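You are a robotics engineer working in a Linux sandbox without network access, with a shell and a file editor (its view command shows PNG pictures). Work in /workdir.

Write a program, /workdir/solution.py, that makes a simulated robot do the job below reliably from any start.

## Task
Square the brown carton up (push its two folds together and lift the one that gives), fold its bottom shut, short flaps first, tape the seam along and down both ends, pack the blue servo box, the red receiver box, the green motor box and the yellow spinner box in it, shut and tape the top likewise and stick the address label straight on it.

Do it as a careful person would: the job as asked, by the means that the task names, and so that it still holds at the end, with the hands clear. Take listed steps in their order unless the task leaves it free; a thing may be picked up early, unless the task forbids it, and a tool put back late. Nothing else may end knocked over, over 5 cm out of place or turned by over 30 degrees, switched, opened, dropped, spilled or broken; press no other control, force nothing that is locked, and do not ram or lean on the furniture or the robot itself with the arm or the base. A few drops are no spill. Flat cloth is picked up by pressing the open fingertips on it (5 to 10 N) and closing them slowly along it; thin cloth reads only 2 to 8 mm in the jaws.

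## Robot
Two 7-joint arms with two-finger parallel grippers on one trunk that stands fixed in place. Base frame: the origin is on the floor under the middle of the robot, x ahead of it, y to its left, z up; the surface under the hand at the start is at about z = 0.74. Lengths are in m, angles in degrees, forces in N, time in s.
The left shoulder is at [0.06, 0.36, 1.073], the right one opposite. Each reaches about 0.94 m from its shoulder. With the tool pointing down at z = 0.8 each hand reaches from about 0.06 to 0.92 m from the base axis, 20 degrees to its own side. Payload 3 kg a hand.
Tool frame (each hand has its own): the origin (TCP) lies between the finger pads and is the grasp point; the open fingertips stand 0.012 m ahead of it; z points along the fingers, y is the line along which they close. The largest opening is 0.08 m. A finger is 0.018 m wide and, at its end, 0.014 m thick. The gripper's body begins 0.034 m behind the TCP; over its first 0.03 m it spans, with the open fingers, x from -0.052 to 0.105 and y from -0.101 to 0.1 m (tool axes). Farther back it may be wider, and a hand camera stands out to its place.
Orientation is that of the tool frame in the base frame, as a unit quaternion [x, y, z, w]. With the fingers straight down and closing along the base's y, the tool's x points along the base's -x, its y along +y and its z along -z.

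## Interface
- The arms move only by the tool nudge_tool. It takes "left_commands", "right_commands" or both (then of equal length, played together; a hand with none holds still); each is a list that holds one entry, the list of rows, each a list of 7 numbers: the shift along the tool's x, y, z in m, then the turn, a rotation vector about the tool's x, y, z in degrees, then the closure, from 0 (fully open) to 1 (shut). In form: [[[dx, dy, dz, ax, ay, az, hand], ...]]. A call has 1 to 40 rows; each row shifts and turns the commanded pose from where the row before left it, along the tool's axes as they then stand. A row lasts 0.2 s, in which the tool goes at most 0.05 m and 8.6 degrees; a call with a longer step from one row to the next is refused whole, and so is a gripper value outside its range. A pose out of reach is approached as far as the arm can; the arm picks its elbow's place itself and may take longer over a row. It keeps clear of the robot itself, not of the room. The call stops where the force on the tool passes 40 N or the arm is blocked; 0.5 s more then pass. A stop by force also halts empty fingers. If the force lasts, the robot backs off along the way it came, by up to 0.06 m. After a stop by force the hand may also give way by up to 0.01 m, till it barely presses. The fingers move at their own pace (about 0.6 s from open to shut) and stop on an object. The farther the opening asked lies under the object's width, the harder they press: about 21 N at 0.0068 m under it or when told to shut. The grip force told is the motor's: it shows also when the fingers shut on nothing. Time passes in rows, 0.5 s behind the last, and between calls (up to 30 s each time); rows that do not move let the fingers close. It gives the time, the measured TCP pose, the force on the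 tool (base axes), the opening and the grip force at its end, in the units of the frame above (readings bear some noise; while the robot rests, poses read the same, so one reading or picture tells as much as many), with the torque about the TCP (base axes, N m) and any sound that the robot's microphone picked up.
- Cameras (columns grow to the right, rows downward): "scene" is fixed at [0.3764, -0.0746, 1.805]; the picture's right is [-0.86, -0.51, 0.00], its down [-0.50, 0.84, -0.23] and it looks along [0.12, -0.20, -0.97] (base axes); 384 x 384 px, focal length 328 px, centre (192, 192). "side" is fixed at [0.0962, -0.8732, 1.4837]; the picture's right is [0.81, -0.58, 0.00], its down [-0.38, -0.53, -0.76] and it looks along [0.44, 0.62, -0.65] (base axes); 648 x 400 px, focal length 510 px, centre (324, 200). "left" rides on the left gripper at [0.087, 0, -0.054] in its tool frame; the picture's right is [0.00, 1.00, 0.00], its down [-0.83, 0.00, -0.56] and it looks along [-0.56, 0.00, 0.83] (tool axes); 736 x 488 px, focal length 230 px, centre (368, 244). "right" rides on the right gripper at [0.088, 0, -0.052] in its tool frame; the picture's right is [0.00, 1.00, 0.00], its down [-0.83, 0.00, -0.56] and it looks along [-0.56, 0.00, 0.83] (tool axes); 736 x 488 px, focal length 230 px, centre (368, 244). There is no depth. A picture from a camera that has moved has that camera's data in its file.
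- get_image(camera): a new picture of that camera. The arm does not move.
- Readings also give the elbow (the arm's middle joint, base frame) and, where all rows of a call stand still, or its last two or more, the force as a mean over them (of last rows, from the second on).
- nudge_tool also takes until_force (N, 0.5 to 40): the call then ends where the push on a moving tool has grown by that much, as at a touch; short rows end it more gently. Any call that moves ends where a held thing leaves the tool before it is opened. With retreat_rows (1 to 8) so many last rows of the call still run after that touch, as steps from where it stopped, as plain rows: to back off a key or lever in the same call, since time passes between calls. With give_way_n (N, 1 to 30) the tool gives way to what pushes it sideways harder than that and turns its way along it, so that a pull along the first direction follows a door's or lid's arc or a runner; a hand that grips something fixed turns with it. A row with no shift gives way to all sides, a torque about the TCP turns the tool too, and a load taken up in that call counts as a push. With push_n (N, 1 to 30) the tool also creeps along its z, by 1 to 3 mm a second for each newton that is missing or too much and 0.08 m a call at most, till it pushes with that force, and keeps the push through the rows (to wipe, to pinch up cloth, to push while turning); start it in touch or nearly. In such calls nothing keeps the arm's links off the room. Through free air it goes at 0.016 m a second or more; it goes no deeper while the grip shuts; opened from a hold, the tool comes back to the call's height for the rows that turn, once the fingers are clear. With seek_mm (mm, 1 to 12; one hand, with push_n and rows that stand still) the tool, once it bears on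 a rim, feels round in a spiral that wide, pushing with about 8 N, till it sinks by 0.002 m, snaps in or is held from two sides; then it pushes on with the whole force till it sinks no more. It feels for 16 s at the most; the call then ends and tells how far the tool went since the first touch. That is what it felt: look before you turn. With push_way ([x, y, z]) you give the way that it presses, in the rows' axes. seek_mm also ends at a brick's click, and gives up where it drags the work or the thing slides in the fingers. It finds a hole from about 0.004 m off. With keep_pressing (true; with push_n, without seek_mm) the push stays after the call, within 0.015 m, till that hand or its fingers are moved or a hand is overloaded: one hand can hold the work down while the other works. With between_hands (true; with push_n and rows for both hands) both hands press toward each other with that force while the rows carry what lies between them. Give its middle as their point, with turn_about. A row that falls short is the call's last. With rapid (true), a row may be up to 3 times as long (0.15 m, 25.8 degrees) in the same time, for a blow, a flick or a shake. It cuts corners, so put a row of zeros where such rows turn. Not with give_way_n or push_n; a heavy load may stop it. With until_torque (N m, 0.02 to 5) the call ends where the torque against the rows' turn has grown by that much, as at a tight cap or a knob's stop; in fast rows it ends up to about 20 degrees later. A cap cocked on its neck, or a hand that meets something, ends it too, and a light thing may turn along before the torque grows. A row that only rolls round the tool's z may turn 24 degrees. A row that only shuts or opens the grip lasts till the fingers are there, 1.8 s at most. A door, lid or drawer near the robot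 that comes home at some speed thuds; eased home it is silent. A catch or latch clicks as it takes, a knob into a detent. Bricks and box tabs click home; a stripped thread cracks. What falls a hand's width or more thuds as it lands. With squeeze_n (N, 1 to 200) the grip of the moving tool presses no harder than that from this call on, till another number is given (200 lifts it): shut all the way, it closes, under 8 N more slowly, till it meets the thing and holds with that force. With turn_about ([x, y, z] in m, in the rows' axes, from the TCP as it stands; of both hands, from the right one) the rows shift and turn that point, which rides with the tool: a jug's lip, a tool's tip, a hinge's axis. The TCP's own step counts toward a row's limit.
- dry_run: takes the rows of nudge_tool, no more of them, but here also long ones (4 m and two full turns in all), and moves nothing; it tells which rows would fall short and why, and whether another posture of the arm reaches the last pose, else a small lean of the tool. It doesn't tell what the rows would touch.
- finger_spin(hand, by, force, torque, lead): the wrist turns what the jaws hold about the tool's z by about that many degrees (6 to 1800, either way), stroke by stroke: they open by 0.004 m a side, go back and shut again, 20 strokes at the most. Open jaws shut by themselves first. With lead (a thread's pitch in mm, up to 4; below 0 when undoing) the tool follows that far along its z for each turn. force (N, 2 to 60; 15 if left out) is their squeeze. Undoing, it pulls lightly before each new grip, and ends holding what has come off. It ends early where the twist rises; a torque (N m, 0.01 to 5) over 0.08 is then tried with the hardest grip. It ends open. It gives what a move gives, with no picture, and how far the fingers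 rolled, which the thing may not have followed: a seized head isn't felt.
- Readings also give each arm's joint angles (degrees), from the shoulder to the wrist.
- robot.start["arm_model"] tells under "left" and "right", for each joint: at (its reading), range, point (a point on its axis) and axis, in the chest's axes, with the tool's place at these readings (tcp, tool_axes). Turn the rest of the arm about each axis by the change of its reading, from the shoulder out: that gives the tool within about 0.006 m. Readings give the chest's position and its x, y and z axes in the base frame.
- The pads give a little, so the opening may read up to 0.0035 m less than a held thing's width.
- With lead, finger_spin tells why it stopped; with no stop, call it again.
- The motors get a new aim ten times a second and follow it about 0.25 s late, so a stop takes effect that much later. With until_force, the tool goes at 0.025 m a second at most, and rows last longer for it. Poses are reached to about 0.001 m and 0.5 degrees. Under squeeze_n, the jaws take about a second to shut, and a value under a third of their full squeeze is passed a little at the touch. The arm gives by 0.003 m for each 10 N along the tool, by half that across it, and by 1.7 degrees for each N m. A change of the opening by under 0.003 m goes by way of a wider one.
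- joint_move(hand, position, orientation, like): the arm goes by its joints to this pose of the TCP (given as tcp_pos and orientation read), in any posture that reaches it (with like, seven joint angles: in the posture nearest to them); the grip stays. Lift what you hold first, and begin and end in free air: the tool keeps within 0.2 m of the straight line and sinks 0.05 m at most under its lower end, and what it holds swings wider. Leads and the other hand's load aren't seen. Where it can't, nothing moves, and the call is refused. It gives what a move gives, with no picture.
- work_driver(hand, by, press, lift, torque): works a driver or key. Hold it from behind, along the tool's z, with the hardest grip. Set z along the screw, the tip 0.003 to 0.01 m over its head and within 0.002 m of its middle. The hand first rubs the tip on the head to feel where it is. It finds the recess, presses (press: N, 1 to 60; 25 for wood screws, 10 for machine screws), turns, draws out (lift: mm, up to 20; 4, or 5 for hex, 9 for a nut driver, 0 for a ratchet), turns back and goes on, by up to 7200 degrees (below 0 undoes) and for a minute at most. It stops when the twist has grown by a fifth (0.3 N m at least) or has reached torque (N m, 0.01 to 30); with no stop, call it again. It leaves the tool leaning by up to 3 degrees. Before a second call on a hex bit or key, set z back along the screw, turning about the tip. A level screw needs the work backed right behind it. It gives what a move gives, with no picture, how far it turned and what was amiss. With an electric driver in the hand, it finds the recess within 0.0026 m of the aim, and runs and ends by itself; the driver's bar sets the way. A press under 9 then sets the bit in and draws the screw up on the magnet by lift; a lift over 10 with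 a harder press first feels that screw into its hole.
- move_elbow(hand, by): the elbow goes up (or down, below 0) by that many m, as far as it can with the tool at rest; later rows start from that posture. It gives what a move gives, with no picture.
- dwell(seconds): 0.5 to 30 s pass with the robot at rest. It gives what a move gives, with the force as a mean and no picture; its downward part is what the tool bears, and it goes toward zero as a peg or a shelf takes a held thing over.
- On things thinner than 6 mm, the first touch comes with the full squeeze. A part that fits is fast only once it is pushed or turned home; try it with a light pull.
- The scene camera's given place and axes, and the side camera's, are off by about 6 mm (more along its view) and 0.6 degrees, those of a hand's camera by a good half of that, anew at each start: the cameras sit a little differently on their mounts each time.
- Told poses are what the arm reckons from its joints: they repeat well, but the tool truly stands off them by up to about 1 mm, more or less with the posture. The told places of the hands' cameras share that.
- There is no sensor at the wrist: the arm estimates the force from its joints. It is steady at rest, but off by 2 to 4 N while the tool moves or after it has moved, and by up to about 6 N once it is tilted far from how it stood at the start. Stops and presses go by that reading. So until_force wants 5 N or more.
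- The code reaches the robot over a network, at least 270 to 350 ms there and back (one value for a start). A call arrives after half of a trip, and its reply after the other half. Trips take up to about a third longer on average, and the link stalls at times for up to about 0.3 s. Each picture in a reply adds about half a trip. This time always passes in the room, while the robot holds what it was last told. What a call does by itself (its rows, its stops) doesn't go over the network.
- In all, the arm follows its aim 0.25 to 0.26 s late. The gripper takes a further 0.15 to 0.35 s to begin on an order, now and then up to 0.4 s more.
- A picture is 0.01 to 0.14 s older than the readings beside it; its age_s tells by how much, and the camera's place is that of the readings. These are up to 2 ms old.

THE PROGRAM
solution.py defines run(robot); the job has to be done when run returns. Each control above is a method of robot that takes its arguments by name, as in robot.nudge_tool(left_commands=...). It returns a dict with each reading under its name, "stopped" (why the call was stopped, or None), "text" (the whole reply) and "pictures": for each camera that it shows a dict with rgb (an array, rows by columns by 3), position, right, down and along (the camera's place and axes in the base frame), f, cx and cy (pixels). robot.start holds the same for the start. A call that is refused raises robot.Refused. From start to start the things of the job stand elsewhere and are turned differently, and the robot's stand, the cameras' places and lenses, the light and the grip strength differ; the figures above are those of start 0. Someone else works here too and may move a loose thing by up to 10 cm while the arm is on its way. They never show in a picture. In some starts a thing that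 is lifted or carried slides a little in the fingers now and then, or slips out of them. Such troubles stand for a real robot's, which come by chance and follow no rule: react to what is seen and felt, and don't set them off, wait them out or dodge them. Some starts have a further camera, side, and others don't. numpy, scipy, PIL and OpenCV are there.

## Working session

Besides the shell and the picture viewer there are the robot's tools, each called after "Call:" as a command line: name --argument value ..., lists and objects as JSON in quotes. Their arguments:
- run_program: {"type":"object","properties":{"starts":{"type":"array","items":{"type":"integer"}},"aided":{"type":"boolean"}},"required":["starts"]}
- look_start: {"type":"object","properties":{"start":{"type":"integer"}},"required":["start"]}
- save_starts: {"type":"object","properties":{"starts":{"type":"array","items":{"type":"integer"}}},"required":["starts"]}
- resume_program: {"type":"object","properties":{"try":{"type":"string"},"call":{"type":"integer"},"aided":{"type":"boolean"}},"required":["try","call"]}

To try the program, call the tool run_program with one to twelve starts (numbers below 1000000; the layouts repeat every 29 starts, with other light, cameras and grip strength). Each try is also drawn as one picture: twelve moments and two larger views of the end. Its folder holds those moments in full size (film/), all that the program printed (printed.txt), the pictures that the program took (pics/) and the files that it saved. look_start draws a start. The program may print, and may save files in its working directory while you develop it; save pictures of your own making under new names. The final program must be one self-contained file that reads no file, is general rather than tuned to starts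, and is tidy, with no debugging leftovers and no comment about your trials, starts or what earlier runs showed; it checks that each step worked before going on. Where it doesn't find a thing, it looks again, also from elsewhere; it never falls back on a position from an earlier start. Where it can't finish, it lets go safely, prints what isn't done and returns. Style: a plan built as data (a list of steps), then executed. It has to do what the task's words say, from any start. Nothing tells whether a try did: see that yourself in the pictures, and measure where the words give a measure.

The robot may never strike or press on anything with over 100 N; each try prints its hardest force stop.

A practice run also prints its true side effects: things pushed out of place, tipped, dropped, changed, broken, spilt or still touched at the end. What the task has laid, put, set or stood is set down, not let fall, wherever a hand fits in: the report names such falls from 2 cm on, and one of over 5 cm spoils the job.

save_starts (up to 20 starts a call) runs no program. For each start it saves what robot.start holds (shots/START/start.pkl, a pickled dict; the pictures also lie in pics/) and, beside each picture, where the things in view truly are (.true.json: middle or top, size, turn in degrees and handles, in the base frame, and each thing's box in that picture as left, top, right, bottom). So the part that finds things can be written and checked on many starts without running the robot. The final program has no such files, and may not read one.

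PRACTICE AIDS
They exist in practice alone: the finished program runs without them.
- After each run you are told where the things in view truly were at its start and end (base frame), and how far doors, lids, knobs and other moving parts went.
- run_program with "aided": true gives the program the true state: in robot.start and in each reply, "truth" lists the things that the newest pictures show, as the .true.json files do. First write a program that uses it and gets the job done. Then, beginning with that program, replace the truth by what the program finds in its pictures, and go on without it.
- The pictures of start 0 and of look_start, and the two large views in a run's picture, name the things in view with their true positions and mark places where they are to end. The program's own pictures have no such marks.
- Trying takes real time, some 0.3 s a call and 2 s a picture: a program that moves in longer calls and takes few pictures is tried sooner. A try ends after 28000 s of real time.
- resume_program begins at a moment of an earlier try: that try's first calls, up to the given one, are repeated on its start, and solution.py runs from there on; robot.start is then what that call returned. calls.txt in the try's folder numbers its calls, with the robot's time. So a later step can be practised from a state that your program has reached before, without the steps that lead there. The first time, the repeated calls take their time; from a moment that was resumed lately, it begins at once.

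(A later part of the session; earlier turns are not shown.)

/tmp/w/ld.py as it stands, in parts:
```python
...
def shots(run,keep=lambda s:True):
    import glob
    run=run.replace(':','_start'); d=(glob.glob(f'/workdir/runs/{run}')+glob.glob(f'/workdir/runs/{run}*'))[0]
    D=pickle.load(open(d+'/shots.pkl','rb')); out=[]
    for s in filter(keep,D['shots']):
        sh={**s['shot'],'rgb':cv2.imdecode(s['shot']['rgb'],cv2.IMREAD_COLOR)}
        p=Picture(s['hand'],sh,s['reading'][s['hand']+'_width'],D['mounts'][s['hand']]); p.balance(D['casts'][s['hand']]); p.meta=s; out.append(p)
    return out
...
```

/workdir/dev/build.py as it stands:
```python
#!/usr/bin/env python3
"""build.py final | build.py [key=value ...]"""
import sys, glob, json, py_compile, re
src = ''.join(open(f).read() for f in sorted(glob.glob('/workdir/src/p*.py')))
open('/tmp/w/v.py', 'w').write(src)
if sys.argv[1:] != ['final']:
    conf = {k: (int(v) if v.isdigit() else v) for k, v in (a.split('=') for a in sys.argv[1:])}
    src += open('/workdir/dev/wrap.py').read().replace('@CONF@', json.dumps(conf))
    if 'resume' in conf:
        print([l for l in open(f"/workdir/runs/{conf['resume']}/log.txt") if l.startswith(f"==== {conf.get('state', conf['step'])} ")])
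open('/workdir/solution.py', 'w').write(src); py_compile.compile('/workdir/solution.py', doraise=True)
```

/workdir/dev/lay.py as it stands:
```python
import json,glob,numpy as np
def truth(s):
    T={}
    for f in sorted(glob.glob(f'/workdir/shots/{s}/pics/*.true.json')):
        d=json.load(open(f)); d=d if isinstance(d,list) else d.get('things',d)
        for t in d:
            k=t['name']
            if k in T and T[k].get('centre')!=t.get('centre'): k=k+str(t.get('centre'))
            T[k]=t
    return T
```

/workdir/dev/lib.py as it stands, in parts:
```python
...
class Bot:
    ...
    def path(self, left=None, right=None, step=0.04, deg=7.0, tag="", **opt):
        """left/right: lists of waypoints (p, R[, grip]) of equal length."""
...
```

```bash
cd /tmp/w; for s in 30 31 34 40 44 52 55 56; do echo "=== $s"; grep -E "square_up|overbend|^   SEE.* true [0-9]+( BAD)?$" /workdir/runs/074_start$s/log.txt | grep -vE "see_carton|square_up:159[79]" | sed -E 's/ nudge//; s/; the commanded.*//; s/\(the readings.*//; s/(add|blu|gre|red|yel|lab)\[[^]]*\] //g; s/the force on the tool passed its limit//; s/ q-?[0-9]+(,-?[0-9]+){6}//g' | cut -c1-190 | awk '/SEE/{if(p)print; p=0; next}{p=1; print}' | head -24; done
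```

```text
=== 30
[50] square_up:1600 t137 |L 539,-151,753 F-2,22,1 w0.0 |R 535,-528,770 F-2,-19,1 w0.0 ## C[540,-265,746 y-91 t2] 
[51] square_up:1602 t142 |L 537,-150,755 F1,6,-3 w0.0 |R 536,-478,866 F-0,-4,1 w0.0 ## C[539,-268,744 y-90 t1] Bw=129 Lw=51 Rw=51 
[52] square_up:1602 t147 |L 537,-150,757 F-1,6,-4 w0.0 |R 537,-378,905 F-0,-4,1 w0.0 ## C[538,-304,747 y-90 t1] Bw=75 Lw=105 Rw=105 
[53] square_up:1603 t151 |R 537,-499,925 F-1,1,-1 w0.0 ## C[539,-267,742 y-90 t0] Bw=139 Lw=41 Rw=41 
[54] overbend:1614 t155 |R 536,-453,946 F-2,-1,-1 w80.1
[55] overbend:1615 t160 |R 540,-361,913 F-3,-3,4 w80.1 STOP stopped in row 21 (right hand):  at 50 N 
   SEE 540,-242 y-1.0 a45 sk0 q0.72 err -0.7,-0.8 y0.0 true 44
[90] square_up:1600 t255 |L 542,-126,757 F1,4,0 w0.0 |R 536,-449,870 F-1,-1,-0 w0.0 ## C[541,-245,744 y-91 t1] Bw=125 Lw=55 Rw=55 
[91] square_up:1602 t260 |L 542,-125,756 F1,5,-1 w0.0 |R 538,-353,904 F-1,-4,-0 w0.0 ## C[541,-280,745 y-91 t0] Bw=74 Lw=106 Rw=106 
[92] square_up:1603 t264 |R 535,-474,925 F0,0,-1 w0.0 ## C[541,-242,742 y-91 t0] Bw=139 Lw=41 Rw=41 
[93] overbend:1614 t267 |R 536,-428,946 F-2,-0,-1 w80.1
[94] overbend:1615 t272 |R 542,-337,913 F-2,-2,2 w80.1 STOP stopped in row 21 (right hand):  at 51 N 
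   SEE 543,-222 y-1.9 a48 sk0 q0.69 err -0.8,-1.0 y0.1 true 47
[129] square_up:1600 t368 |L 544,-108,757 F0,4,2 w0.0 |R 536,-421,876 F-1,-1,1 w0.0 ## C[544,-227,742 y-91 t0] Bw=122 Lw=58 Rw=58 
[130] square_up:1602 t372 |L 544,-106,757 F0,6,-2 w0.0 |R 538,-333,905 F-0,-3,0 w0.0 ## C[543,-258,742 y-92 t0] Bw=76 Lw=104 Rw=104 
[131] square_up:1603 t376 |R 536,-455,925 F-1,-1,-1 w0.0 ## C[545,-224,742 y-92 t0] Bw=137 Lw=43 Rw=43 
[132] overbend:1614 t380 |R 537,-404,946 F-2,0,-1 w79.8
[133] overbend:1615 t384 |R 542,-325,911 F-1,0,-0 w79.8 STOP stopped in row 20 (right hand):  at 41 N 
   SEE 546,-221 y-2.2 a50 sk0 q0.66 err -1.0,-1.6 y-0.2 true 49
[168] square_up:1600 t481 |L 551,-106,758 F-0,3,1 w0.0 |R 539,-420,876 F-1,-2,-0 w0.0 ## C[547,-224,742 y-92 t0] Bw=123 Lw=57 Rw=57 
[169] square_up:1602 t486 |L 551,-104,758 F2,4,-1 w0.0 |R 543,-332,904 F-2,-3,1 w0.0 ## C[546,-260,747 y-92 t1] Bw=74 Lw=106 Rw=106 
[170] square_up:1603 t490 |R 537,-454,925 F-2,-1,-1 w0.0 ## C[547,-225,742 y-92 t0] Bw=129 Lw=51 Rw=51 
[171] overbend:1614 t493 |R 539,-400,946 F-2,-1,-2 w80.1
[172] overbend:1615 t498 |R 543,-310,894 F-6,-4,12 w80.1 ## C[547,-238,742 y-92 t0] Bw=89 Lw=91 Rw=91 
=== 31
[55] square_up:1600 t125 |L 536,-192,754 F-1,21,5 w0.0 |R 524,-569,771 F-1,-18,1 w0.0 ## C[533,-306,747 y-92 t3] 
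[56] square_up:1602 t130 |L 538,-178,754 F0,-1,-1 w0.0 |R 526,-535,872 F-0,0,-0 w13.9 STOP stopped in row 21 (right hand):  at 44 N 
   SEE 534,-297 y-2.0 a2 sk0 q0.85 err -1.4,-0.8 y0.0 true 2
[88] square_up:1600 t202 |L 540,-182,754 F-1,19,3 w0.0 |R 526,-558,771 F0,-20,1 w0.0 ## C[537,-296,747 y-92 t3] 
[89] square_up:1602 t207 |L 542,-169,754 F0,0,-1 w0.0 |R 527,-528,864 F-0,-1,1 w13.9 STOP stopped in row 21 (right hand):  at 42 N 
   SEE 538,-288 y-2.3 a2 sk0 q0.90 err -0.8,-0.8 y-0.3 true 2
[130] square_up:1600 t300 |L 534,-185,753 F-2,21,5 w0.0 |R 528,-561,771 F-1,-20,2 w0.0 ## C[533,-299,742 y-91 t0] Bw=172 Lw=8 Rw=8 
[131] square_up:1602 t305 |L 532,-184,755 F1,3,-2 w0.0 |R 529,-512,866 F-0,-3,2 w0.0 ## C[531,-301,744 y-90 t1] Bw=128 Lw=52 Rw=52 
[132] square_up:1602 t310 |L 532,-183,757 F0,4,-3 w0.0 |R 530,-410,904 F0,-4,-1 w0.0 ## C[531,-338,746 y-90 t0] Bw=74 Lw=106 Rw=106 
[133] square_up:1603 t314 |R 528,-531,924 F-0,0,0 w0.0 ## C[532,-300,742 y-91 t0] Bw=139 Fb=0 Lw=41 Rw=41 
[134] overbend:1614 t317 |R 529,-485,945 F1,1,-1 w79.6
[135] overbend:1615 t322 |R 533,-424,905 F1,0,-0 w79.6 STOP stopped in row 17 (right hand):  at 41 N 
   SEE 535,-297 y-0.8 a45 sk0 q0.77 err 1.0,-1.7 y0.2 true 45
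[166] square_up:1600 t384 |L 536,-181,757 F1,6,-0 w0.0 |R 532,-504,870 F-0,-4,3 w0.0 ## C[534,-299,742 y-91 t0] Bw=127 Lw=53 Rw=53 
[167] square_up:1602 t389 |L 536,-180,757 F-0,4,-3 w0.0 |R 533,-407,904 F-0,-5,1 w0.0 ## C[532,-333,743 y-91 t0] Bw=76 Lw=104 Rw=104 
[168] square_up:1603 t393 |R 532,-529,924 F0,0,1 w0.0 ## C[534,-296,742 y-91 t0] Bw=138 Lw=42 Rw=42 
[169] overbend:1614 t396 |R 532,-482,946 F1,1,-0 w80.0 ## C[534,-297,742 y-91 t0] 
[170] overbend:1615 t401 |R 534,-384,894 F0,-2,10 w80.0 ## C[534,-316,742 y-91 t0] Bw=87 Lw=93 Rw=93 
[171] overbend:1616 t405 |L 536,-41,957 F1,1,-2 w0.0 ## Bw=86 Lw=94 Rw=94 
[172] overbend:1617 t410 |R 534,-318,851 F-1,-1,5 w80.0 ## C[534,-324,742 y-91 t0] Bw=45 Lw=135 Rw=135 
[173] dwell overbend:1618 t414 |L 537,-41,957 F1,1,-1 w0.0 |R 534,-318,851 F-1,-0,5 w80.0
[174] overbend:1620 t419 |R 533,-417,961 F2,1,-1 w80.0 ## C[534,-316,742 y-91 t0] Bw=92 Lw=88 Rw=88 
   SEE 532,-317 y-1.1 a88 sk0 q0.73 err -2.1,-0.8 y-0.1 true 88
=== 34
[42] square_up:1600 t97 |L 557,-175,754 F1,18,3 w0.0 |R 517,-550,770 F-2,-21,-2 w0.0 ## C[545,-289,746 y-96 t3] 
[43] square_up:1602 t102 |L 560,-161,754 F-0,-1,-2 w0.0 |R 521,-517,864 F-2,-0,0 w8.1 STOP stopped in row 21 (right hand):  at 42 N 
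   SEE 548,-281 y-6.1 a3 sk0 q0.71 err -1.2,-1.0 y0.9 true 2
[75] square_up:1600 t176 |L 562,-167,754 F1,18,3 w0.0 |R 519,-541,770 F-4,-20,0 w0.0 ## C[550,-281,746 y-97 t3] 
[76] square_up:1602 t181 |L 566,-152,754 F0,-2,-2 w0.0 |R 524,-507,867 F1,-0,-0 w14.0 STOP stopped in row 21 (right hand):  at 44 N 
   SEE 553,-272 y-6.5 a3 sk0 q0.72 err -1.1,-1.3 y0.5 true 2
[108] square_up:1600 t252 |L 569,-158,753 F1,17,2 w0.0 |R 523,-532,770 F-4,-20,-1 w0.0 ## C[555,-272,742 y-97 t0] Bw=172 Lw=8 Rw=8 
[109] square_up:1602 t256 |L 566,-157,755 F2,1,-3 w0.0 |R 529,-483,865 F-1,-6,1 w0.0 ## C[553,-274,744 y-97 t1] Bw=129 Lw=51 Rw=51 
[110] square_up:1602 t262 |L 567,-156,757 F3,0,-3 w0.0 |R 540,-383,904 F-1,-4,-2 w0.0 ## C[549,-307,742 y-96 t0] Bw=77 Lw=103 Rw=103 
[111] square_up:1603 t264 |R 534,-460,897 F-1,-2,-1 w0.0 STOP stopped in row 9 (right hand):  at 42 N 
   SEE 556,-276 y-6.7 a43 sk0 q0.75 err 1.0,-1.1 y0.3 true 43
[143] square_up:1600 t330 |L 569,-162,756 F2,1,-3 w0.0 |R 531,-490,863 F-1,-4,0 w0.0 ## C[554,-280,743 y-97 t1] Bw=129 Lw=51 Rw=51 
[144] square_up:1602 t336 |L 569,-160,757 F3,1,-4 w0.0 |R 543,-387,905 F-1,-4,-0 w0.0 ## C[550,-310,742 y-97 t0] Bw=77 Lw=103 Rw=103 
[145] square_up:1603 t338 |R 534,-467,884 F-2,-2,2 w0.4 STOP stopped in row 10 (right hand):  at 40 N 
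=== 40
[83] square_up:1600 t199 |L 550,-195,753 F-1,21,5 w0.0 |R 540,-571,770 F1,-20,-0 w0.0 ## C[546,-310,742 y-92 t0] Bw=172 Lw=8 Rw=8 
[84] square_up:1602 t204 |L 548,-193,755 F1,5,-1 w0.0 |R 542,-521,866 F1,-3,0 w0.0 ## C[545,-311,744 y-91 t1] Bw=128 Lw=52 Rw=52 
[85] square_up:1602 t210 |L 548,-193,756 F1,5,-2 w0.0 |R 543,-419,904 F-0,-4,-1 w0.0 ## C[544,-349,747 y-91 t1] Bw=73 Lw=107 Rw=107 
[86] square_up:1603 t214 |R 541,-541,925 F1,2,-0 w0.0 ## C[545,-312,742 y-91 t0] Bw=135 Lw=45 Rw=45 
[87] overbend:1614 t217 |R 542,-495,946 F-1,-0,-1 w80.0
[88] overbend:1615 t222 |R 545,-397,894 F-4,-4,11 w80.0 ## C[545,-329,742 y-91 t0] Bw=87 Lw=93 Rw=93 
[89] overbend:1616 t226 |L 550,-53,956 F2,1,-2 w0.0
[90] overbend:1617 t231 |R 545,-330,851 F-2,-2,8 w80.0 ## C[545,-337,742 y-91 t0] Bw=45 Lw=135 Rw=135 
[91] dwell overbend:1618 t235 |L 551,-53,955 F2,2,-1 w0.0 |R 545,-330,851 F-1,-2,8 w80.0
[92] overbend:1620 t240 |R 543,-429,962 F0,-2,-0 w80.0 ## C[545,-331,742 y-91 t0] Bw=92 Lw=88 Rw=88 
   SEE 543,-331 y-1.8 a89 sk0 q0.67 err -2.0,-0.1 y-0.8 true 88
=== 44
[29] square_up:1600 t70 |L 510,-185,754 F-1,21,4 w0.0 |R 472,-560,771 F-1,-20,2 w0.0 ## C[500,-300,742 y-96 t0] Bw=172 Lw=8 Rw=8 
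[30] square_up:1602 t75 |L 508,-184,755 F0,3,-2 w0.0 |R 478,-511,866 F1,-4,2 w0.0 ## C[498,-302,744 y-95 t1] Bw=128 Lw=52 Rw=52 
[31] square_up:1602 t80 |L 510,-185,765 F-1,2,12 w0.0 |R 487,-409,905 F0,-4,1 w0.0 ## C[495,-347,744 y-95 t0] Bw=72 Lw=108 Rw=108 
[32] square_up:1603 t82 |R 484,-468,904 F2,0,0 w10.5 STOP stopped in row 8 (right hand):  at 47 N 
   SEE 502,-311 y-4.9 a48 sk0 q0.81 err 0.7,-1.7 y0.1 true 47
[64] square_up:1600 t150 |L 512,-195,757 F-1,2,1 w0.0 |R 484,-516,870 F2,-2,1 w0.0 ## C[500,-313,742 y-95 t0] Bw=126 Lw=54 Rw=54 
[65] square_up:1602 t155 |L 512,-196,764 F-1,-1,12 w0.0 |R 492,-420,905 F0,-3,2 w0.0 ## C[496,-357,745 y-95 t0] Bw=72 Lw=108 Rw=108 
[66] square_up:1603 t158 |R 488,-492,900 F1,-0,-0 w12.7 STOP stopped in row 9 (right hand):  at 43 N 
   SEE 500,-338 y-4.2 a52 sk0 q0.71 err 0.7,-2.6 y-0.2 true 50
[98] square_up:1600 t224 |L 510,-223,758 F-2,1,-0 w0.0 |R 484,-535,876 F1,-1,1 w0.0 ## C[499,-341,742 y-95 t0] Bw=122 Lw=58 Rw=58 
[99] square_up:1602 t229 |L 509,-222,757 F-1,4,-2 w0.0 |R 491,-448,904 F1,-3,1 w0.0 ## C[496,-374,743 y-95 t0] Bw=76 Lw=104 Rw=104 
[100] square_up:1603 t231 |R 488,-527,897 F2,-2,0 w0.3 STOP stopped in row 9 (right hand):  at 43 N 
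   SEE 498,-349 y-4.5 a52 sk0 q0.74 err 0.1,-2.1 y0.5 true 51
[132] square_up:1600 t297 |L 508,-235,758 F-1,1,2 w0.0 |R 482,-547,876 F1,0,1 w0.0 ## C[497,-352,742 y-95 t0] Bw=122 Lw=58 Rw=58 
[133] square_up:1602 t302 |L 508,-234,758 F-1,3,-2 w0.0 |R 490,-459,904 F2,-4,1 w0.0 ## C[495,-387,743 y-95 t0] Bw=75 Lw=105 Rw=105 
[134] square_up:1603 t306 |R 480,-580,925 F0,-0,-0 w0.0 ## C[499,-349,742 y-95 t0] Bw=138 Lw=42 Rw=42 
[135] overbend:1614 t309 |R 484,-524,946 F1,0,1 w80.0 ## C[499,-350,742 y-95 t0] 
[136] overbend:1615 t313 |R 493,-462,908 F0,1,-0 w80.0 STOP stopped in row 17 (right hand):  at 42 N 
=== 52
[89] square_up:1600 t207 |L 508,-184,754 F0,22,5 w0.0 |R 476,-561,771 F-3,-24,-1 w0.0 ## C[497,-299,747 y-95 t3] 
[90] square_up:1602 t212 |L 511,-172,753 F-0,1,0 w0.0 |R 480,-530,864 F-1,-1,-1 w5.9 STOP stopped in row 20 (right hand):  at 42 N 
   SEE 500,-291 y-5.0 a2 sk0 q0.80 err -0.4,-0.3 y0.0 true 2
[135] square_up:1600 t314 |L 512,-176,754 F2,18,4 w0.0 |R 478,-552,770 F-1,-21,-1 w0.0 ## C[501,-291,746 y-96 t3] 
[136] square_up:1602 t319 |L 517,-160,753 F2,2,-1 w0.0 |R 481,-520,864 F-1,-4,0 w0.0 STOP stopped in row 21 (right hand):  at 44 N 
   SEE 486,-243 y-2.0 a2 sk0 q0.66 err -0.3,0.6 y1.0 true 2
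[177] square_up:1600 t414 |L 531,-163,754 F3,20,1 w0.0 |R 499,-540,771 F-2,-21,-1 w0.0 ## C[521,-278,746 y-95 t3] 
[178] square_up:1602 t419 |L 534,-150,753 F1,-0,1 w0.0 |R 503,-507,867 F-0,-0,-1 w8.1 STOP stopped in row 21 (right hand):  at 43 N 
   SEE 525,-269 y-4.7 a2 sk0 q0.78 err -0.4,-0.5 y0.3 true 2
[210] square_up:1600 t491 |L 536,-155,754 F-1,22,5 w0.0 |R 503,-531,770 F-2,-22,-1 w0.0 ## C[526,-270,746 y-95 t2] 
[211] square_up:1602 t496 |L 539,-140,753 F0,2,-1 w0.0 |R 508,-498,865 F-1,-2,-1 w0.6 STOP stopped in row 21 (right hand):  at 41 N 
=== 55
[42] square_up:1600 t100 |L 443,-185,754 F-5,22,6 w0.0 |R 475,-560,771 F2,-22,1 w0.0 ## C[453,-299,742 y-86 t0] Bw=172 Lw=8 Rw=8 
[43] square_up:1602 t105 |L 441,-184,755 F-0,2,-1 w0.0 |R 471,-510,866 F0,-4,1 w0.0 ## C[453,-301,744 y-85 t1] Bw=128 Lw=52 Rw=52 
[44] square_up:1602 t109 |L 440,-184,758 F-1,-2,1 w14.0 |R 466,-443,900 F-1,-2,0 w0.0 STOP stopped in row 16 (left hand):  at 40 N 
   SEE 449,-271 y5.4 a29 sk0 q0.69 err 0.6,-0.8 y0.4 true 30
[76] square_up:1600 t180 |L 437,-159,754 F0,1,0 w0.0 |R 471,-505,838 F-1,-2,0 w0.0 ## C[448,-275,742 y-85 t0] Bw=140 Lw=40 Rw=40 
[77] square_up:1602 t187 |L 437,-156,757 F-0,1,-3 w0.0 |R 459,-382,904 F0,-4,1 w0.0 ## C[451,-311,746 y-85 t1] Bw=74 Lw=106 Rw=106 
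[78] square_up:1603 t189 |R 467,-451,901 F-2,-1,-0 w2.1 STOP stopped in row 8 (right hand):  at 43 N 
   SEE 451,-284 y6.0 a44 sk0 q0.77 err 0.8,-1.7 y-0.0 true 44
[110] square_up:1600 t258 |L 438,-168,756 F-2,4,0 w0.0 |R 472,-490,871 F-1,-6,2 w0.0 ## C[450,-286,743 y-84 t1] Bw=126 Lw=54 Rw=54 
[111] square_up:1602 t263 |L 438,-167,756 F-2,0,0 w0.0 |R 461,-394,904 F-1,-4,1 w0.0 ## C[453,-322,747 y-85 t1] Bw=74 Lw=106 Rw=106 
[112] square_up:1603 t268 |R 475,-515,925 F-2,0,-1 w0.0 ## C[451,-286,742 y-84 t0] Bw=133 Lw=47 Rw=47 
[113] overbend:1614 t271 |R 470,-468,946 F-2,-1,0 w79.8
[114] overbend:1615 t276 |R 460,-371,895 F-3,-6,14 w80.1 ## C[452,-302,742 y-84 t0] Bw=88 Lw=92 Rw=92 
[115] overbend:1616 t279 |L 423,-29,956 F-1,-2,-1 w0.0 ## C[453,-302,742 y-84 t0] Bw=87 Lw=93 Rw=93 
[116] overbend:1617 t285 |R 453,-305,851 F-0,-4,7 w79.8 ## C[452,-311,742 y-84 t0] Bw=45 Lw=135 Rw=135 
[117] dwell overbend:1618 t288 |L 424,-29,956 F-0,-1,1 w0.0 |R 453,-305,851 F-1,-3,7 w79.8
[118] overbend:1620 t294 |R 463,-404,962 F-1,-1,-1 w79.8 ## C[452,-304,742 y-84 t0] Bw=92 Lw=88 Rw=88 
=== 56
[55] square_up:1600 t123 |L 491,-165,754 F3,21,4 w0.0 |R 430,-537,770 F-4,-23,0 w0.0 ## C[474,-278,742 y-99 t0] Bw=172 Lw=8 Rw=8 
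[56] square_up:1602 t128 |L 488,-164,755 F0,4,-2 w0.0 |R 439,-489,866 F-0,-4,1 w0.0 ## C[471,-281,744 y-99 t1] Bw=128 Lw=52 Rw=52 
[57] square_up:1602 t133 |L 488,-164,757 F-1,3,-1 w0.0 |R 454,-389,904 F0,-5,2 w0.0 ## C[467,-315,742 y-99 t0] Bw=76 Lw=104 Rw=104 
[58] square_up:1603 t136 |R 447,-453,902 F0,1,0 w13.9 STOP stopped in row 8 (right hand):  at 43 N 
   SEE 471,-291 y-8.4 a44 sk0 q0.72 err 0.1,-0.6 y-0.4 true 44
[90] square_up:1600 t205 |L 488,-176,756 F1,3,0 w0.0 |R 441,-496,870 F0,-2,1 w0.0 ## C[471,-294,744 y-98 t1] Bw=126 Lw=54 Rw=54 
[91] square_up:1602 t210 |L 488,-174,758 F0,2,-2 w0.0 |R 455,-401,905 F0,-5,0 w0.0 ## C[466,-326,746 y-98 t1] Bw=75 Lw=105 Rw=105 
[92] square_up:1603 t214 |R 437,-520,925 F2,0,-1 w0.0 ## C[473,-290,742 y-99 t0] Bw=138 Lw=42 Rw=42 
[93] overbend:1614 t217 |R 444,-475,946 F0,-0,0 w80.0
[94] overbend:1615 t222 |R 459,-378,894 F-4,-5,13 w80.0 ## C[470,-306,742 y-99 t0] Bw=89 Lw=91 Rw=91 
[95] overbend:1616 t226 |L 508,-37,958 F-0,-0,0 w0.0
[96] overbend:1617 t231 |R 468,-312,850 F0,-0,4 w80.0 ## C[468,-318,742 y-98 t0] Bw=45 Lw=135 Rw=135 
[97] dwell overbend:1618 t234 |L 507,-37,957 F0,-1,-0 w0.0 |R 468,-312,850 F-0,-1,5 w80.0
[98] overbend:1620 t240 |R 453,-410,962 F2,0,0 w80.0 ## C[469,-310,742 y-99 t0] Bw=92 Lw=88 Rw=88 
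   SEE 468,-310 y-8.4 a88 sk0 q0.74 err -1.1,0.4 y0.6 true 88
```

```bash
cd /tmp/w; diff src_058/p6_job.py /workdir/src/p6_job.py | head -10; grep -n "def square_up" -A32 src_058/p6_job.py; grep -n "^POP" -A3 src_058/p6_job.py; grep -n "def lifter" -A8 src_058/p3_poses.py;  grep -n "def backstop" -A6 src_058/p3_poses.py
```

```text
5c5
< # Where the hands wait, and the arms' joint angles there; those with which the right arm handles the label.
---
> # Where the hands wait, and the arms' joint angles there.
8c8,9
< ELBOW_OUT = (-100, 36, 110, 150, -112, 35, 8)
---
> # For taping the right shoulder is turned, to keep clear of the gun's handle.
> GUN_POSTURE = (0, -18, -31, 130, -10, 65, -26)
16c17
310:    def square_up(self):
311-        """Push the folds together, lift the right one, and bend the carton on so that it springs back square."""
312-        arms, site, angle = self.arms, self.carton.site, self.carton.angles[0]
313-        stations = [(backstop(inward, np.interp(a, (30, 60), (8, 28))), lifter(a, inward)) for a, inward in POP if a >= min(angle - 6, 72)]
314-        outside = [moved(pose, Y * 0.014 * side) for pose, side in zip(stations[0], (1, -1))]
315-        self.reach(site, *(moved(pose, Z * 0.1) for pose in outside))
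316-        self.confirm_carton(*HANDS)
317-        arms.pair(site, [[moved(pose, Z * 0.008) for pose in outside]], pace=0.02)
318-        rest = arms.force("right")
319-        arms.pair(site, [outside] + stations[:3], pace=0.0025)
320-        if stations[3:]:
321-            arms.pair(site, stations[3:], pace=0.006, degrees=3)
322-        site = self.carton.site = beside(site, 0, -SQUARING_SHIFT)
323-        arms.move(right=placed(site, [bender(106, 0, 12, 0.003), bender(106, 0)]), pace=0.003, degrees=3)
324-        for sink in (0.003, 0.006, 0.009):
325-            arms.move(right=placed(site, [bender(108, -sink)]), pace=0.003)
326-            if (arms.force("right") - rest)[2] > 7:
327-                break
328-        arms.shift("left", at((0, 0, site[2]), (0, 0.03, 0.06)), at((0, 0, site[2]), (0, 0.1, 0.2)), pace=0.02)
329-        arms.move(right=placed(site, [bender(a, -sink) for a in ramp(110, 128, 2.5)]))
330-        arms.move(right=placed(site, [bender(a, -sink) for a in ramp(129, 137, 1)]), until_force=10)
331-        arms.wait(2)
332-        back = [bender(a, np.interp(a, (70, 100, 130), (0.008, 0.005, 0))) for a in ramp(129, 70, 3)]
333-        arms.move(right=placed(site, back + [moved(back[-1], vec(0, -0.05, 0.05))]))
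334-        self.carton.angles[0] = 88
335-        self.see_carton()
336-        require(abs(self.carton.angles[0] - 90) < 8, "the carton isn't square")
337-
338-    def stand_up(self):
339-        """Take the carton between both hands and tip it onto its top flaps."""
340-        if self.carton.middle is not None:
341-            return
342-        arms, (x, y, _) = self.arms, self.sites["bottom up"]
11:POP = [(0, 0.002), (6, 0.002), (6, 0.008), (12, 0.006), (18, 0.005), (24, 0.004), (30, 0.003)] + [(a, 0.002) for a in range(34, 91, 4)]
12-
13-# The tape gun's way, in stretches. Each has the roller's stations as (x beyond the carton's end, z over its top, pitch),
14-# a pace, and perhaps the push (x, z) with which the carton should bear the roller at its end.
21:def lifter(angle, inward, up=0.0):
22-    """Lying carton: the right fingertips against the right fold, which rises about its wall's hinge."""
23-    R = lean(-Y, 12, -Y)
24-    fold = vec(0, -0.107 + inward - 0.15 * cos(angle), TABLE + 0.001 + 0.15 * sin(angle) + up)
25-    return fold + R @ vec(0.008, 0, -0.012), R
26-
27-
28-def bender(angle, out, tilt=30, over=0.008):
29-    """Lying carton: the right fingers lying on its upper right corner."""
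15:def backstop(inward, tilt, up=0.0):
16-    """Lying carton: the left fingertips on the table, against the left fold."""
17-    R = lean(-Y, tilt, Y)
18-    return vec(0, 0.105 - inward, TABLE + 0.001 + 0.016 * sin(tilt) + up) + R @ vec(0.008, 0, -0.012), R
19-
20-
21-def lifter(angle, inward, up=0.0):
```

```bash
cd /workdir/runs; for d in $(ls -d 0[3-7]*); do f=$d/log.txt; [ -f $f ] || continue; n=$(grep -cE "square_up:" $f); [ $n -gt 0 ] || continue; echo -n "$d: "; grep -E "square_up:|overbend:" $f | grep -vE "get_image" | sed -E 's/ q-?[0-9]+(,-?[0-9]+){6}//g' | awk '{ if ($0 ~ /STOP/ && $0 ~ /limit/) {match($0,/row [0-9]+ \((right|left)/); printf "[STOP %s] ", substr($0,RSTART,RLENGTH)} else if ($0 ~ /\|L [^|]*F-?[0-9]+,(1[2-9]|2[0-9]|3[0-9]),/) {match($0,/F-?[0-9]+,[0-9]+,-?[0-9]+/); a=substr($0,RSTART,RLENGTH); match($0,/ t[0-9]+\] *(Bw=[0-9]+)?/); printf "%s%s; ", a, substr($0,RSTART,RLENGTH)} }'; echo; done | cut -c1-200
```

```text
050_start0: F1,22,6; 
050_start10: F-2,20,7; 
051_start10: [STOP row 6 (left] 
052_start10: F-1,21,6 t0] Bw=172; 
053_start10: F-2,22,6 t0] Bw=172; 
056_start8: F-1,19,5 t0] Bw=172; 
057_start12: F-1,21,4 t0] Bw=172; 
057_start14: F-2,19,3 t0] Bw=172; 
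057_start19: F-3,19,4 t0] Bw=172; 
057_start4: F-3,23,5 t3] ; 
057_start8: F-1,21,6 t0] Bw=172; 
058_start12: F3,18,4 t0] Bw=172; [STOP row 7 (left] 
058_start17: F-4,21,5 t0] Bw=172; 
058_start22: F-1,23,7 t0] Bw=172; 
058_start25: F-0,20,7 t0] Bw=172; 
058_start27: F-0,21,4 t0] Bw=172; 
058_start3: F-5,20,5; 
059_start22: F-0,22,7 t0] Bw=172; 
060_start22: F-1,22,7 t0] Bw=172; 
061_start22: F0,23,7 t0] Bw=172; [STOP row 21 (right] 
062_start22: F-1,22,7 t0] Bw=172; [STOP row 2 (right] 
063_start22: F1,22,7 t0] Bw=172; 
064_start22: F-0,23,8 t0] Bw=172; 
074_start30: F-2,22,1 t2] ; [STOP row 21 (right] [STOP row 21 (right] [STOP row 20 (right] 
074_start31: F-1,21,5 t3] ; [STOP row 21 (right] F-1,19,3 t3] ; [STOP row 21 (right] F-2,21,5 t0] Bw=172; [STOP row 17 (right] 
074_start34: F1,18,3 t3] ; [STOP row 21 (right] F1,18,3 t3] ; [STOP row 21 (right] F1,17,2 t0] Bw=172; [STOP row 9 (right] [STOP row 10 (right] 
074_start40: F-1,21,5 t0] Bw=172; 
074_start44: F-1,21,4 t0] Bw=172; [STOP row 8 (right] [STOP row 9 (right] [STOP row 9 (right] [STOP row 17 (right] 
074_start52: F0,22,5 t3] ; [STOP row 20 (right] F2,18,4 t3] ; [STOP row 21 (right] F3,20,1 t3] ; [STOP row 21 (right] F-1,22,5 t2] ; [STOP row 21 (right] 
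074_start55: F-5,22,6 t0] Bw=172; [STOP row 16 (left] [STOP row 8 (right] 
074_start56: F3,21,4 t0] Bw=172; [STOP row 8 (right] 
```

```bash
cd /workdir; cat dev/wrap.py | head -150; cat dev/exp.py; ls runs/074_start52 runs/074_start52/film; grep -n "stopped in row 2" -B1 -A3 runs/074_start52/printed.txt | head -20
```

```text
# ================================================================ development wrapper
import pickle, sys, os, time, json
CONF = json.loads('@CONF@')
LOG = open('log.txt', 'w', buffering=1)
def log(*a): print(*a, file=LOG)
def mm(v, k=1000, d=0): return ",".join(f"{x*k:.{d}f}" for x in v)
def thing(T, name): return next((t for t in T or [] if t['name'] == name), None)

SEEN = {}
def brief(T):
    out = ''
    for s, key in brief_all(T):
        if SEEN.get(key) != s.replace('-0 ', '0 '): out += s
        SEEN[key] = s.replace('-0 ', '0 ')
    return out

def brief_all(T):
    for t in sorted(T or [], key=lambda t: t['name']):
        n = t['name']; s = ''
        if n == 'brown carton': s += f"C[{mm(t['centre'])} y{t['yaw']:.0f} t{t['tilt']}] "
        elif n.startswith('brown carton') and 'now' in t:
            w = n.split()[2:]; s += w[0][0].upper() + w[1][0] + f"={t['now']:.0f} "
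        elif 'centre' in t and (n.endswith(' box') or 'gun' in n or 'label' in n):
            s += f"{'gun' if 'gun' in n else n[:3]}[{mm(t['centre'])} y{t.get('yaw', 0):.0f} t{t.get('tilt')}] "
        yield s, n

class Spy:
    def __init__(self, robot):
        self.robot, self.start, self.Refused, self.n, self.truth, self.last = robot, robot.start, robot.Refused, 0, robot.start.get('truth'), robot.start
        self.shots, self.peak = [], 0
    def __getattr__(self, name):
        def call(**k):
            self.n += 1
            r = getattr(self.robot, name)(**k)
            self.truth = r.get('truth', self.truth)
            who = next((f.f_code.co_name + ':' + str(f.f_lineno) for f in frames() if isinstance(f.f_locals.get('self'), Job) and f.f_code.co_name not in ('reach', 'carry', 'look_from', 'park', 'lay')), '')
            s = f"[{self.n}] {name[:5]} {who}"
            if name == 'get_image':
                self.shots.append(dict(n=self.n, hand=k['camera'], shot=r['pictures'][k['camera']], who=who, truth=r.get('truth'), reading={a: b for a, b in self.last.items() if a not in ('pictures', 'truth', 'arm_model', 'text')}))
            elif 'clock' in r:
                self.last = r
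                s += f" t{r['clock']:.0f}"
                for h in HANDS:
                    if name != 'nudge_tool' or h + '_commands' in k:
                        s += f" |{h[0].upper()} {mm(r[h+'_tcp_pos'])} F{mm(r[h+'_contact_force'],1)} w{r[h+'_width']*1000:.1f} q{mm(r[h+'_joint angles'],1)}"
                    self.peak = max(self.peak, np.linalg.norm(r[h + '_contact_force']))
                if r['stopped']: s += ' STOP ' + str(r['stopped'])
                s += ''.join(' <' + l + '>' for l in r['text'].split('\n') if 'heard' in l or 'out of reach' in l)
            t = brief(r.get('truth'))
            if t or name != 'get_image': log(s + (' ## ' + t if t else ''))
            return r
        return call

def frames():
    f = sys._getframe(1)
    while f: yield f; f = f.f_back

def true_carton(T, like):
    f = thing(T, 'brown carton')
    if not f: return None
    if like.middle is None:
        w = thing(T, 'brown carton left wall') or thing(T, 'brown carton right wall')
        b = thing(T, 'brown carton back wall')
        angle = w['now'] if w and 'left' in w['name'] else 180 - b['now'] if b else like.angles[0]
        return Carton((*f['centre'][:2], wrap(f['yaw'] + 90)), None, [angle])
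    other = thing(T, 'brown carton back wall') or thing(T, 'brown carton inside')
    if not other: return None
    a = turn(Z, f['yaw']) @ Y
    c = (vec(*f['centre']) + other['centre']) / 2 if 'centre' in other else vec(*f['centre']) + a * np.sign(a @ (vec(*other['top']) - f['centre'])) * WIDTH
    site = vec(c[0], c[1], like.site[2] + wrap(f['yaw'] - like.site[2], 180))
    angles = like.angles.copy()
    for t in T:
        if t['name'].startswith('brown carton') and t['name'].endswith('flap') and t['pivot'][2] > c[2]:
            d = turn(Z, site[2]).T @ (vec(*t['pivot']) - c)
            angles[int(d[0] > 0) if abs(d[0]) > abs(d[1]) else 2 + int(d[1] > 0)] = t['now']
    return Carton(site, like.middle, angles)

def pack_obj(o):
    if isinstance(o, (Carton, Box, Gun, Feeder, Bench)): return ('@', type(o).__name__, {k: pack_obj(v) for k, v in vars(o).items()})
    return {k: pack_obj(v) for k, v in o.items()} if isinstance(o, dict) else o
def unpack_obj(o):
    if isinstance(o, tuple) and len(o) == 3 and isinstance(o[0], str) and o[0] == '@':
        x = object.__new__(globals()[o[1]]); vars(x).update({k: unpack_obj(v) for k, v in o[2].items()}); return x
    return {k: unpack_obj(v) for k, v in o.items()} if isinstance(o, dict) else o

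def dump_state(job):
    return dict(n=job.arms.robot.n, opening=job.arms.opening, aim=job.arms.aim, mounts=job.eyes.mounts, casts=job.eyes.casts,
                job=pack_obj({k: v for k, v in vars(job).items() if k not in ('arms', 'eyes', 'stages', 'put_down')}))

def load_state(job, S):
    job.arms.robot.n = S['n']; job.arms.opening, job.arms.aim = S['opening'], S['aim']
    job.eyes.mounts, job.eyes.casts = S['mounts'], S['casts']
    if 'job' in S:
        vars(job).update(unpack_obj(S['job'])); vars(job.bench).setdefault('misses', []); g = job.bench.gun; job.bench.gun = g if hasattr(g, 'lie') else Gun(g.site); return
    job.carton = Carton(**S['carton']); b = S['bench']
    job.bench = Bench(b['front'], b['mat'], b['leaflet']); job.bench.gun = Gun(b['gun']); job.bench.feeder = Feeder(b['feeder'])
    job.bench.boxes = {k: Box(**v) for k, v in b['boxes'].items()}; job.sites = S['rest']['sites']
    job.packed = {k: Box((0, 0, 0), BOXES[k]) for k in S['rest']['packed']}

_see, _stock, _seek, _fit, _cover, _attempt = Job.see_carton, Job.take_stock, Carton.seek, fit, tape_cover, attempt
def fit(*a, **k):
    v, q = _fit(*a, **k); f = sys._getframe(1)
    if f.f_code.co_name == 'slide_of': log(f"   SLIDE {a[1]} {mm(v[:2],1000,1)} {v[2]:.1f} q{q:.2f}")
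    elif isinstance(f.f_locals.get('self'), Job) or sys._getframe(2).f_code.co_name in ('confirm_carton', 'take_label', 'press_label'):
        log(f"   FIT {a[1]} {mm(v[:2])} {v[2]:.1f} q{q:.2f} d {mm(v[:2]-a[3][:2])} {v[2]-a[3][2]:.1f}")
    return v, q
def seek(self, *a, **k):
    c, q = _seek(self, *a, **k); seek.q = q; return c, q
def tape_cover(*a):
    r = _cover(*a); log('   TAPE', np.round(r, 2)); return r
def see(job):
    spy, belief = job.arms.robot, pickle.loads(pickle.dumps(vars(job.carton)))
    try: return _see(job)
    finally:
        c = job.carton; t = true_carton(spy.truth, c)
        spy.shots[-1]['belief'] = belief; spy.shots[-1]['true'] = t and dict(vars(t))
        s = f"   SEE {mm(c.site[:2])} y{c.site[2]:.1f} a{mm(c.angles,1)} sk{c.skew:.0f} q{getattr(seek, 'q', 0):.2f}"
        if t:
            e = c.site - t.site; s += f" err {mm(e[:2],1000,1)} y{e[2]:.1f} true {mm(t.angles,1)}" + (' BAD' if np.abs(e * (1, 1, 0.0015)).max() > 0.0035 else '')
        log(s)
def stock(job):
    _stock(job); b = job.bench; f = lambda v: f"{mm(v[:2])},{v[2]:.0f}"
    log(f"   STOCK front {b.front:.3f} mat {b.mat:.3f} leaflet {b.leaflet:.3f} carton {f(job.carton.site)} gun {f(b.gun.site)} {np.round(b.gun.lie,3)} feeder {f(b.feeder.site)}",
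        *(f"{k}{'*' * (k in job.packed)} {f(v.site)} h{v.size[2]*1000:.0f} z{v.base*1000:.0f}" for k, v in {**b.boxes, **job.packed}.items()))
Job.see_carton, Job.take_stock, Carton.seek = see, stock, seek
PLAN[0] = PLAN[0]._replace(action=stock)
ATTEMPTS = CONF.get('attempts', ATTEMPTS)
_run, _Job = run, Job

def run(robot):
    global attempt, Job, PLAN
    spy = Spy(robot); job = _Job(spy); first = CONF.get('step', 0); names = [s.name for s in PLAN]
    if CONF.get('resume'): load_state(job, pickle.load(open(f"/workdir/runs/{CONF['resume']}/state{CONF.get('state', first)}.pkl", 'rb')))
    PLAN = [s._replace(back=min(s.back, i)) for i, s in enumerate(PLAN[first:CONF.get('last', 99) + 1])]
    def attempt(robot, name, action, *arguments):
        index = names.index(name) if name in names else 99
        if index < 99 and not os.path.exists(f'state{index}.pkl'): pickle.dump(dump_state(job), open(f'state{index}.pkl', 'wb'))
        log(f"==== {index} {name} after call {spy.n} cpu {time.process_time():.0f}"); spy.peak = 0
        def logged(*a):
            try: action(*a)
            except Exception as e: log('   TROUBLE', repr(e)[:150]); raise
        ok = _attempt(robot, name, logged, *arguments)
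        log(f"   peak {spy.peak:.0f}", {k: np.round(v, 3).tolist() for k, v in job.sites.items()} if index == 1 else '')
        return ok
    _Job.__new__ = lambda *a: job; _Job.__init__ = lambda *a: None
    try: _run(spy)
    finally:
        pickle.dump(dump_state(job), open(f'state{first + len(PLAN)}.pkl', 'wb'))
#!/usr/bin/env python3
"""exp.py TRY STEP file [key=value ...] : dev build whose run() loads a state and calls experiment(job) of the file"""
import sys,subprocess
t,step,f=sys.argv[1:4]
subprocess.run(['/workdir/dev/build.py','attempts=1',f'resume={t}',f'step={step}']+sys.argv[4:])
s=open('/workdir/solution.py').read()+'\n'+open(f).read()+f'\nPLAN[{step}:]=[Step("experiment",experiment)]\n'
open('/workdir/solution.py','w').write(s)
runs/074_start52:
calls.txt
film
film.png
log.txt
pics
printed.txt
shots.pkl
solution.py
state0.pkl
state1.pkl
state2.pkl
state25.pkl
state3.pkl

runs/074_start52/film:
00_0s.png
01_48s.png
02_68s.png
03_95s.png
04_122s.png
05_151s.png
06_194s.png
07_232s.png
08_293s.png
09_367s.png
10_432s.png
11_518s.png
1-While trying to bring the flat carton into reach: the flat carton didn't follow the fingers
2:While trying to square the carton up: stopped in row 20 (right hand): the force on the tool passed its limit at 42 N (the readings are from after the stop); the commanded pose is now the measured one
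3:While trying to square the carton up: stopped in row 21 (right hand): the force on the tool passed its limit at 44 N (the readings are from after the stop); the commanded pose is now the measured one
4:While trying to square the carton up: stopped in row 21 (right hand): the force on the tool passed its limit at 43 N (the readings are from after the stop); the commanded pose is now the measured one
5:While trying to square the carton up: stopped in row 21 (right hand): the force on the tool passed its limit at 41 N (the readings are from after the stop); the commanded pose is now the measured one
6-Not done: make room; bring the flat carton into reach; square the carton up; stand it bottom up; fold the bottom's short flaps; turn it lengthwise; fold the bottom's long flaps; tape the bottom; have the tape gun back in its place; turn the carton over; spread the top's long flaps; spread the top's short flaps; pack the blue servo box; pack the red receiver box; pack the green motor box; pack the yellow spinner box; fold the top's short flaps; fold the top's long flaps; tape the top; take the label; stick the label on; press it on; leave the tape gun in its place; clear the hands
```

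```bash
cd /tmp/w; cat ld.py | head -40; python3 - <<'E'
import sys; sys.path.insert(0,'/tmp/w')
from ld import *
S=shots('074:52', keep=lambda s: 80<s['n']<96)
for s in S:
    print(s['n'], s['hand'], s['who'])
for t in S[0]['truth']:
    if 'carton' in t['name']: print({k:v for k,v in t.items() if k not in ('box',)})
E
ls /workdir/runs/074_start52/pics | head -8; ls /workdir/runs/074_start52/pics | grep -c side;  ls /workdir/runs/074_start34/pics | grep -c side; ls /workdir/runs/074_start31/pics | grep -c side; ls /workdir/*.md /workdir/dev /tmp/w/*.md 2>/dev/null
```

```text
from v import *
import pickle,time,sys,os
sys.path.insert(0,'/workdir/dev')
from lay import truth
np.set_printoptions(precision=3,suppress=True,linewidth=160)
GUN={0:(0.632,-0.641,7),4:(0.608,-0.72,32),25:(0.704,-0.701,-2),27:(0.566,-0.613,-5)}
FLAT={4:dict(centre=(0.534,-0.374),yaw=-77)}
def err(a,b,per=360): return np.r_[(a[:2]-b[:2])*1000,wrap(a[2]-b[2],per)]
def load(s):
    S=pickle.load(open(f'/workdir/runs/048_start{s}/survey.pkl','rb'))
    P=[Picture(o['hand'],o['shot'],0.08,np.zeros(6)) for o in S]
    f=f'm{s}.pkl'
    if not os.path.exists(f): pickle.dump(calibrate(P),open(f,'wb'))
    m=pickle.load(open(f,'rb')); P=[Picture(o['hand'],o['shot'],0.08,m[o['hand']]) for o in S]
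    for h in HANDS:
        Q=[p for p in P if p.hand==h]
        for p in Q: p.correct(m[h])
        c=table_cast(Q)
        for p in Q: p.balance(c)
    return P,truth(s)
def draw(p,models,free=True):
    im=p.rgb.astype(np.uint8).copy()
    if free: im[(p.free-cv2.erode(p.free,np.ones((3,3))))>0]=(0,255,255)
    for m in models:
        _,_,pts=outline(p,m,3)
        for u,v in pts: im[int(round(v)),int(round(u))]=(255,0,255)
    return im
def shots(run,keep=lambda s:True):
    import glob
    run=run.replace(':','_start'); d=(glob.glob(f'/workdir/runs/{run}')+glob.glob(f'/workdir/runs/{run}*'))[0]
    D=pickle.load(open(d+'/shots.pkl','rb')); out=[]
    for s in filter(keep,D['shots']):
        sh={**s['shot'],'rgb':cv2.imdecode(s['shot']['rgb'],cv2.IMREAD_COLOR)}
        p=Picture(s['hand'],sh,s['reading'][s['hand']+'_width'],D['mounts'][s['hand']]); p.balance(D['casts'][s['hand']]); p.meta=s; out.append(p)
    return out
def thing(T,name): return next((t for t in T or [] if t['name'].startswith(name)),None)
000_left.json
000_left.png
000_right.json
000_right.png
000_scene.json
000_scene.png
000_side.json
000_side.png
2
2
2
/workdir/dev:
build.py
e1.py
e10.py
e11.py
e12.py
e13.py
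e14.py
e15.py
e16.py
e17.py
e18.py
e19.py
e2.py
e20.py
e21.py
e22.py
e23.py
e24.py
e25.py
e3.py
e4.py
e5.py
e6.py
e7.py
e8.py
e8b.py
e9.py
exp.py
lay.py
lg
lib.py
map.py
mk.sh
mock.py
mont.py
pic.py
wrap.pyTraceback (most recent call last):
  File "<stdin>", line 5, in <module>
TypeError: 'Picture' object is not subscriptable
```

```bash
cd /workdir; grep -n "def tube_shape" -A22 src/p2_vision.py src/p1_base.py src/p4_bench.py| cut -d- -f3- | cut -c1-170; cd /tmp/w; ./l 057:4 30 100 | grep -E "square_up|TROUB|SEE" | cut -c1-200 | head -20
```

```text
src/p2_vision.py:207:def tube_shape(angle):
    """The carton lying on a long wall, about that wall's middle, its short walls raised to the angle."""
    top = (0.15 * sin(angle) + 0.005) * Z - 0.15 * cos(angle) * Y
    bases = [block((-x, -y, TABLE), (x, y, TABLE))[::2]
             for x, y in ((HEIGHT, 0.105 + 0.0035 * sin(angle)), (TUBE, 0.102 + 0.0055 * sin(angle)))]
    return [np.vstack([base, base + top]) for base in bases]


def upright_shape(middle, near, far, right, left, skew=0.0):
    """The standing carton with its four upper flaps at these angles, and its short walls askew."""
    shear = np.array([X, turn(Z, skew) @ Y, Z])
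    pieces = [block((-LENGTH - CARD, -WIDTH - CARD, TABLE), (LENGTH + CARD, WIDTH + CARD, middle + HEIGHT)) @ shear]
    for inward, angle in ((X, near), (-X, far), (Y, right), (-Y, left)):
        half, rise_by, span, yaw = (LENGTH, SHORT_HINGE, WIDTH, skew) if inward[0] else (WIDTH, HEIGHT, LENGTH, 0)
        axes = np.array([Z * cos(angle) + inward * sin(angle), np.cross(Z, inward), Z * sin(angle) - inward * cos(angle)])
        flap = block((0, 0.003 - span, -0.0015), (FLAP, span - 0.003, 0.0015))
        pieces.append(flap @ axes @ turn(Z, -yaw) + Z * (middle + rise_by) - inward * half @ shear)
    return pieces


def lying(points, roll, pitch, z):
    """Points of the gun's own frame in that of its site."""
    return points @ (turn(Y, pitch) @ turn(X, roll)).T + Z * z
   SEE 534,-373 y13.2 a2 sk0 q0.74 err 0.4,1.2 y0.2 true 2
   TROUBLE Trouble('the carton seems to have moved')
   SEE 534,-373 y13.2 a3 sk0 q0.76 err 0.1,1.3 y0.2 true 2
   SEE 534,-372 y13.2 a2 sk0 q0.75 err -0.1,1.8 y0.2 true 2
   SEE 530,-306 y1.7 a2 sk0 q0.80 err -0.0,1.1 y-0.3 true 2
[92] square_up:1450 t195 |L 526,-180,854 F2,0,1 w0.0 |R 538,-580,854 F-0,0,1 w0.0
[95] square_up:1452 t198 |L 525,-180,762 F0,-0,1 w0.0 |R 537,-581,763 F0,0,1 w0.0
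[96] square_up:1453 t203 |L 529,-191,753 F-3,23,5 w0.0 |R 536,-569,771 F2,-22,1 w0.0 ## C[531,-306,746 y-89 t3] 
[97] square_up:1455 t208 |L 527,-190,753 F1,4,-1 w0.0 |R 536,-518,867 F0,-6,2 w0.0 ## C[530,-309,743 y-89 t1] Bw=128 Lw=52 Rw=52 
[98] square_up:1455 t213 |L 527,-190,755 F-0,2,-2 w0.0 |R 533,-417,905 F-0,-4,1 w0.0 ## C[530,-341,742 y-88 t0] Bw=76 Lw=104 Rw=104 
[99] square_up:1457 t216 |R 534,-407,900 F-1,-1,10 w0.0 ## C[531,-350,743 y-88 t1] Bw=69 Lw=111 Rw=111 
[100] square_up:1458 t219 |L 524,-90,956 F1,-1,-1 w0.0 ## C[531,-351,742 y-88 t0] 
```

```bash
cd /tmp/w; python3 - <<'E'
import sys; sys.path.insert(0,'/tmp/w')
from ld import *
S=shots('074:52', keep=lambda s: 80<s['n']<96)
for s in S:
    print(s.meta['n'], s.meta['hand'], s.meta['who'])
for t in S[0].meta['truth']:
    if 'carton' in t['name']: print({k:v for k,v in t.items() if k not in ('box',)})
E
cat /workdir/runs/074_start52/pics/000_side.json | head -30
```

```text
83 left see_carton:1439
84 right see_carton:1439
86 left confirm_carton:1450
87 right confirm_carton:1450
{'name': 'brown carton', 'centre': [0.496, -0.299, 0.742], 'size': [0.21, 0.101, 0.004], 'yaw': -95.0, 'tilt': 0, 'foot_top_z': [0.74, 0.743]}
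{'name': 'brown carton inside', 'top': [0.452, -0.295, 0.818], 'size': [0.198, 0.138], 'yaw': -95.0}
{'name': 'brown carton left bottom flap', 'centre': [0.414, -0.261, 0.748], 'handles': [[0.383, -0.283, 0.749]], 'moves': 'turns', 'axis': [-0.09, -1.0, 0.03], 'pivot': [0.452, -0.265, 0.748], 'now': 0.0, 'shut_open': [90.0, 0.0]}
{'name': 'brown carton back top flap', 'centre': [0.572, -0.455, 0.751], 'handles': [[0.602, -0.458, 0.751]], 'moves': 'turns', 'axis': [0.09, 1.0, 0.0], 'pivot': [0.534, -0.452, 0.751], 'now': 0.0, 'shut_open': [90.0, 0.0]}
{'name': 'brown carton back wall', 'centre': [0.483, -0.448, 0.751], 'moves': 'turns', 'axis': [-1.0, 0.09, 0.0], 'pivot': [0.474, -0.552, 0.749], 'now': 178.0, 'shut_open': [90.0, 0.0]}
{'name': 'brown carton left wall', 'centre': [0.499, -0.269, 0.748], 'moves': 'turns', 'axis': [-1.0, 0.09, 0.0], 'pivot': [0.492, -0.343, 0.749], 'now': 2.0, 'shut_open': [90.0, 0.0]}
{'name': 'brown carton front bottom flap', 'centre': [0.408, -0.291, 0.742], 'handles': [[0.381, -0.254, 0.742]], 'moves': 'turns', 'axis': [0.09, 1.0, 0.0], 'pivot': [0.446, -0.294, 0.742], 'now': 0.1, 'shut_open': [90.0, 0.0]}
{'name': 'brown carton back bottom flap', 'centre': [0.395, -0.44, 0.751], 'handles': [[0.362, -0.472, 0.751]], 'moves': 'turns', 'axis': [-0.09, -1.0, 0.0], 'pivot': [0.433, -0.444, 0.751], 'now': 0.0, 'shut_open': [90.0, 0.0]}
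{'name': 'brown carton left top flap', 'centre': [0.583, -0.276, 0.748], 'handles': [[0.613, -0.278, 0.748]], 'moves': 'turns', 'axis': [0.09, 1.0, -0.03], 'pivot': [0.545, -0.273, 0.748], 'now': 0.0, 'shut_open': [90.0, 0.0]}
{'name': 'brown carton front top flap', 'centre': [0.585, -0.306, 0.742], 'handles': [[0.614, -0.309, 0.742]], 'moves': 'turns', 'axis': [-0.09, -1.0, 0.0], 'pivot': [0.547, -0.303, 0.742], 'now': 0.1, 'shut_open': [90.0, 0.0]}
{"position": [-0.0232, 1.0032, 1.8096], "right": [-0.9024, -0.4308, 0.0], "down": [-0.2413, 0.5054, -0.8285], "along": [0.3569, -0.7477, -0.56], "f": 549.5, "cx": 324.0, "cy": 200.0, "age_s": 0.032}
```

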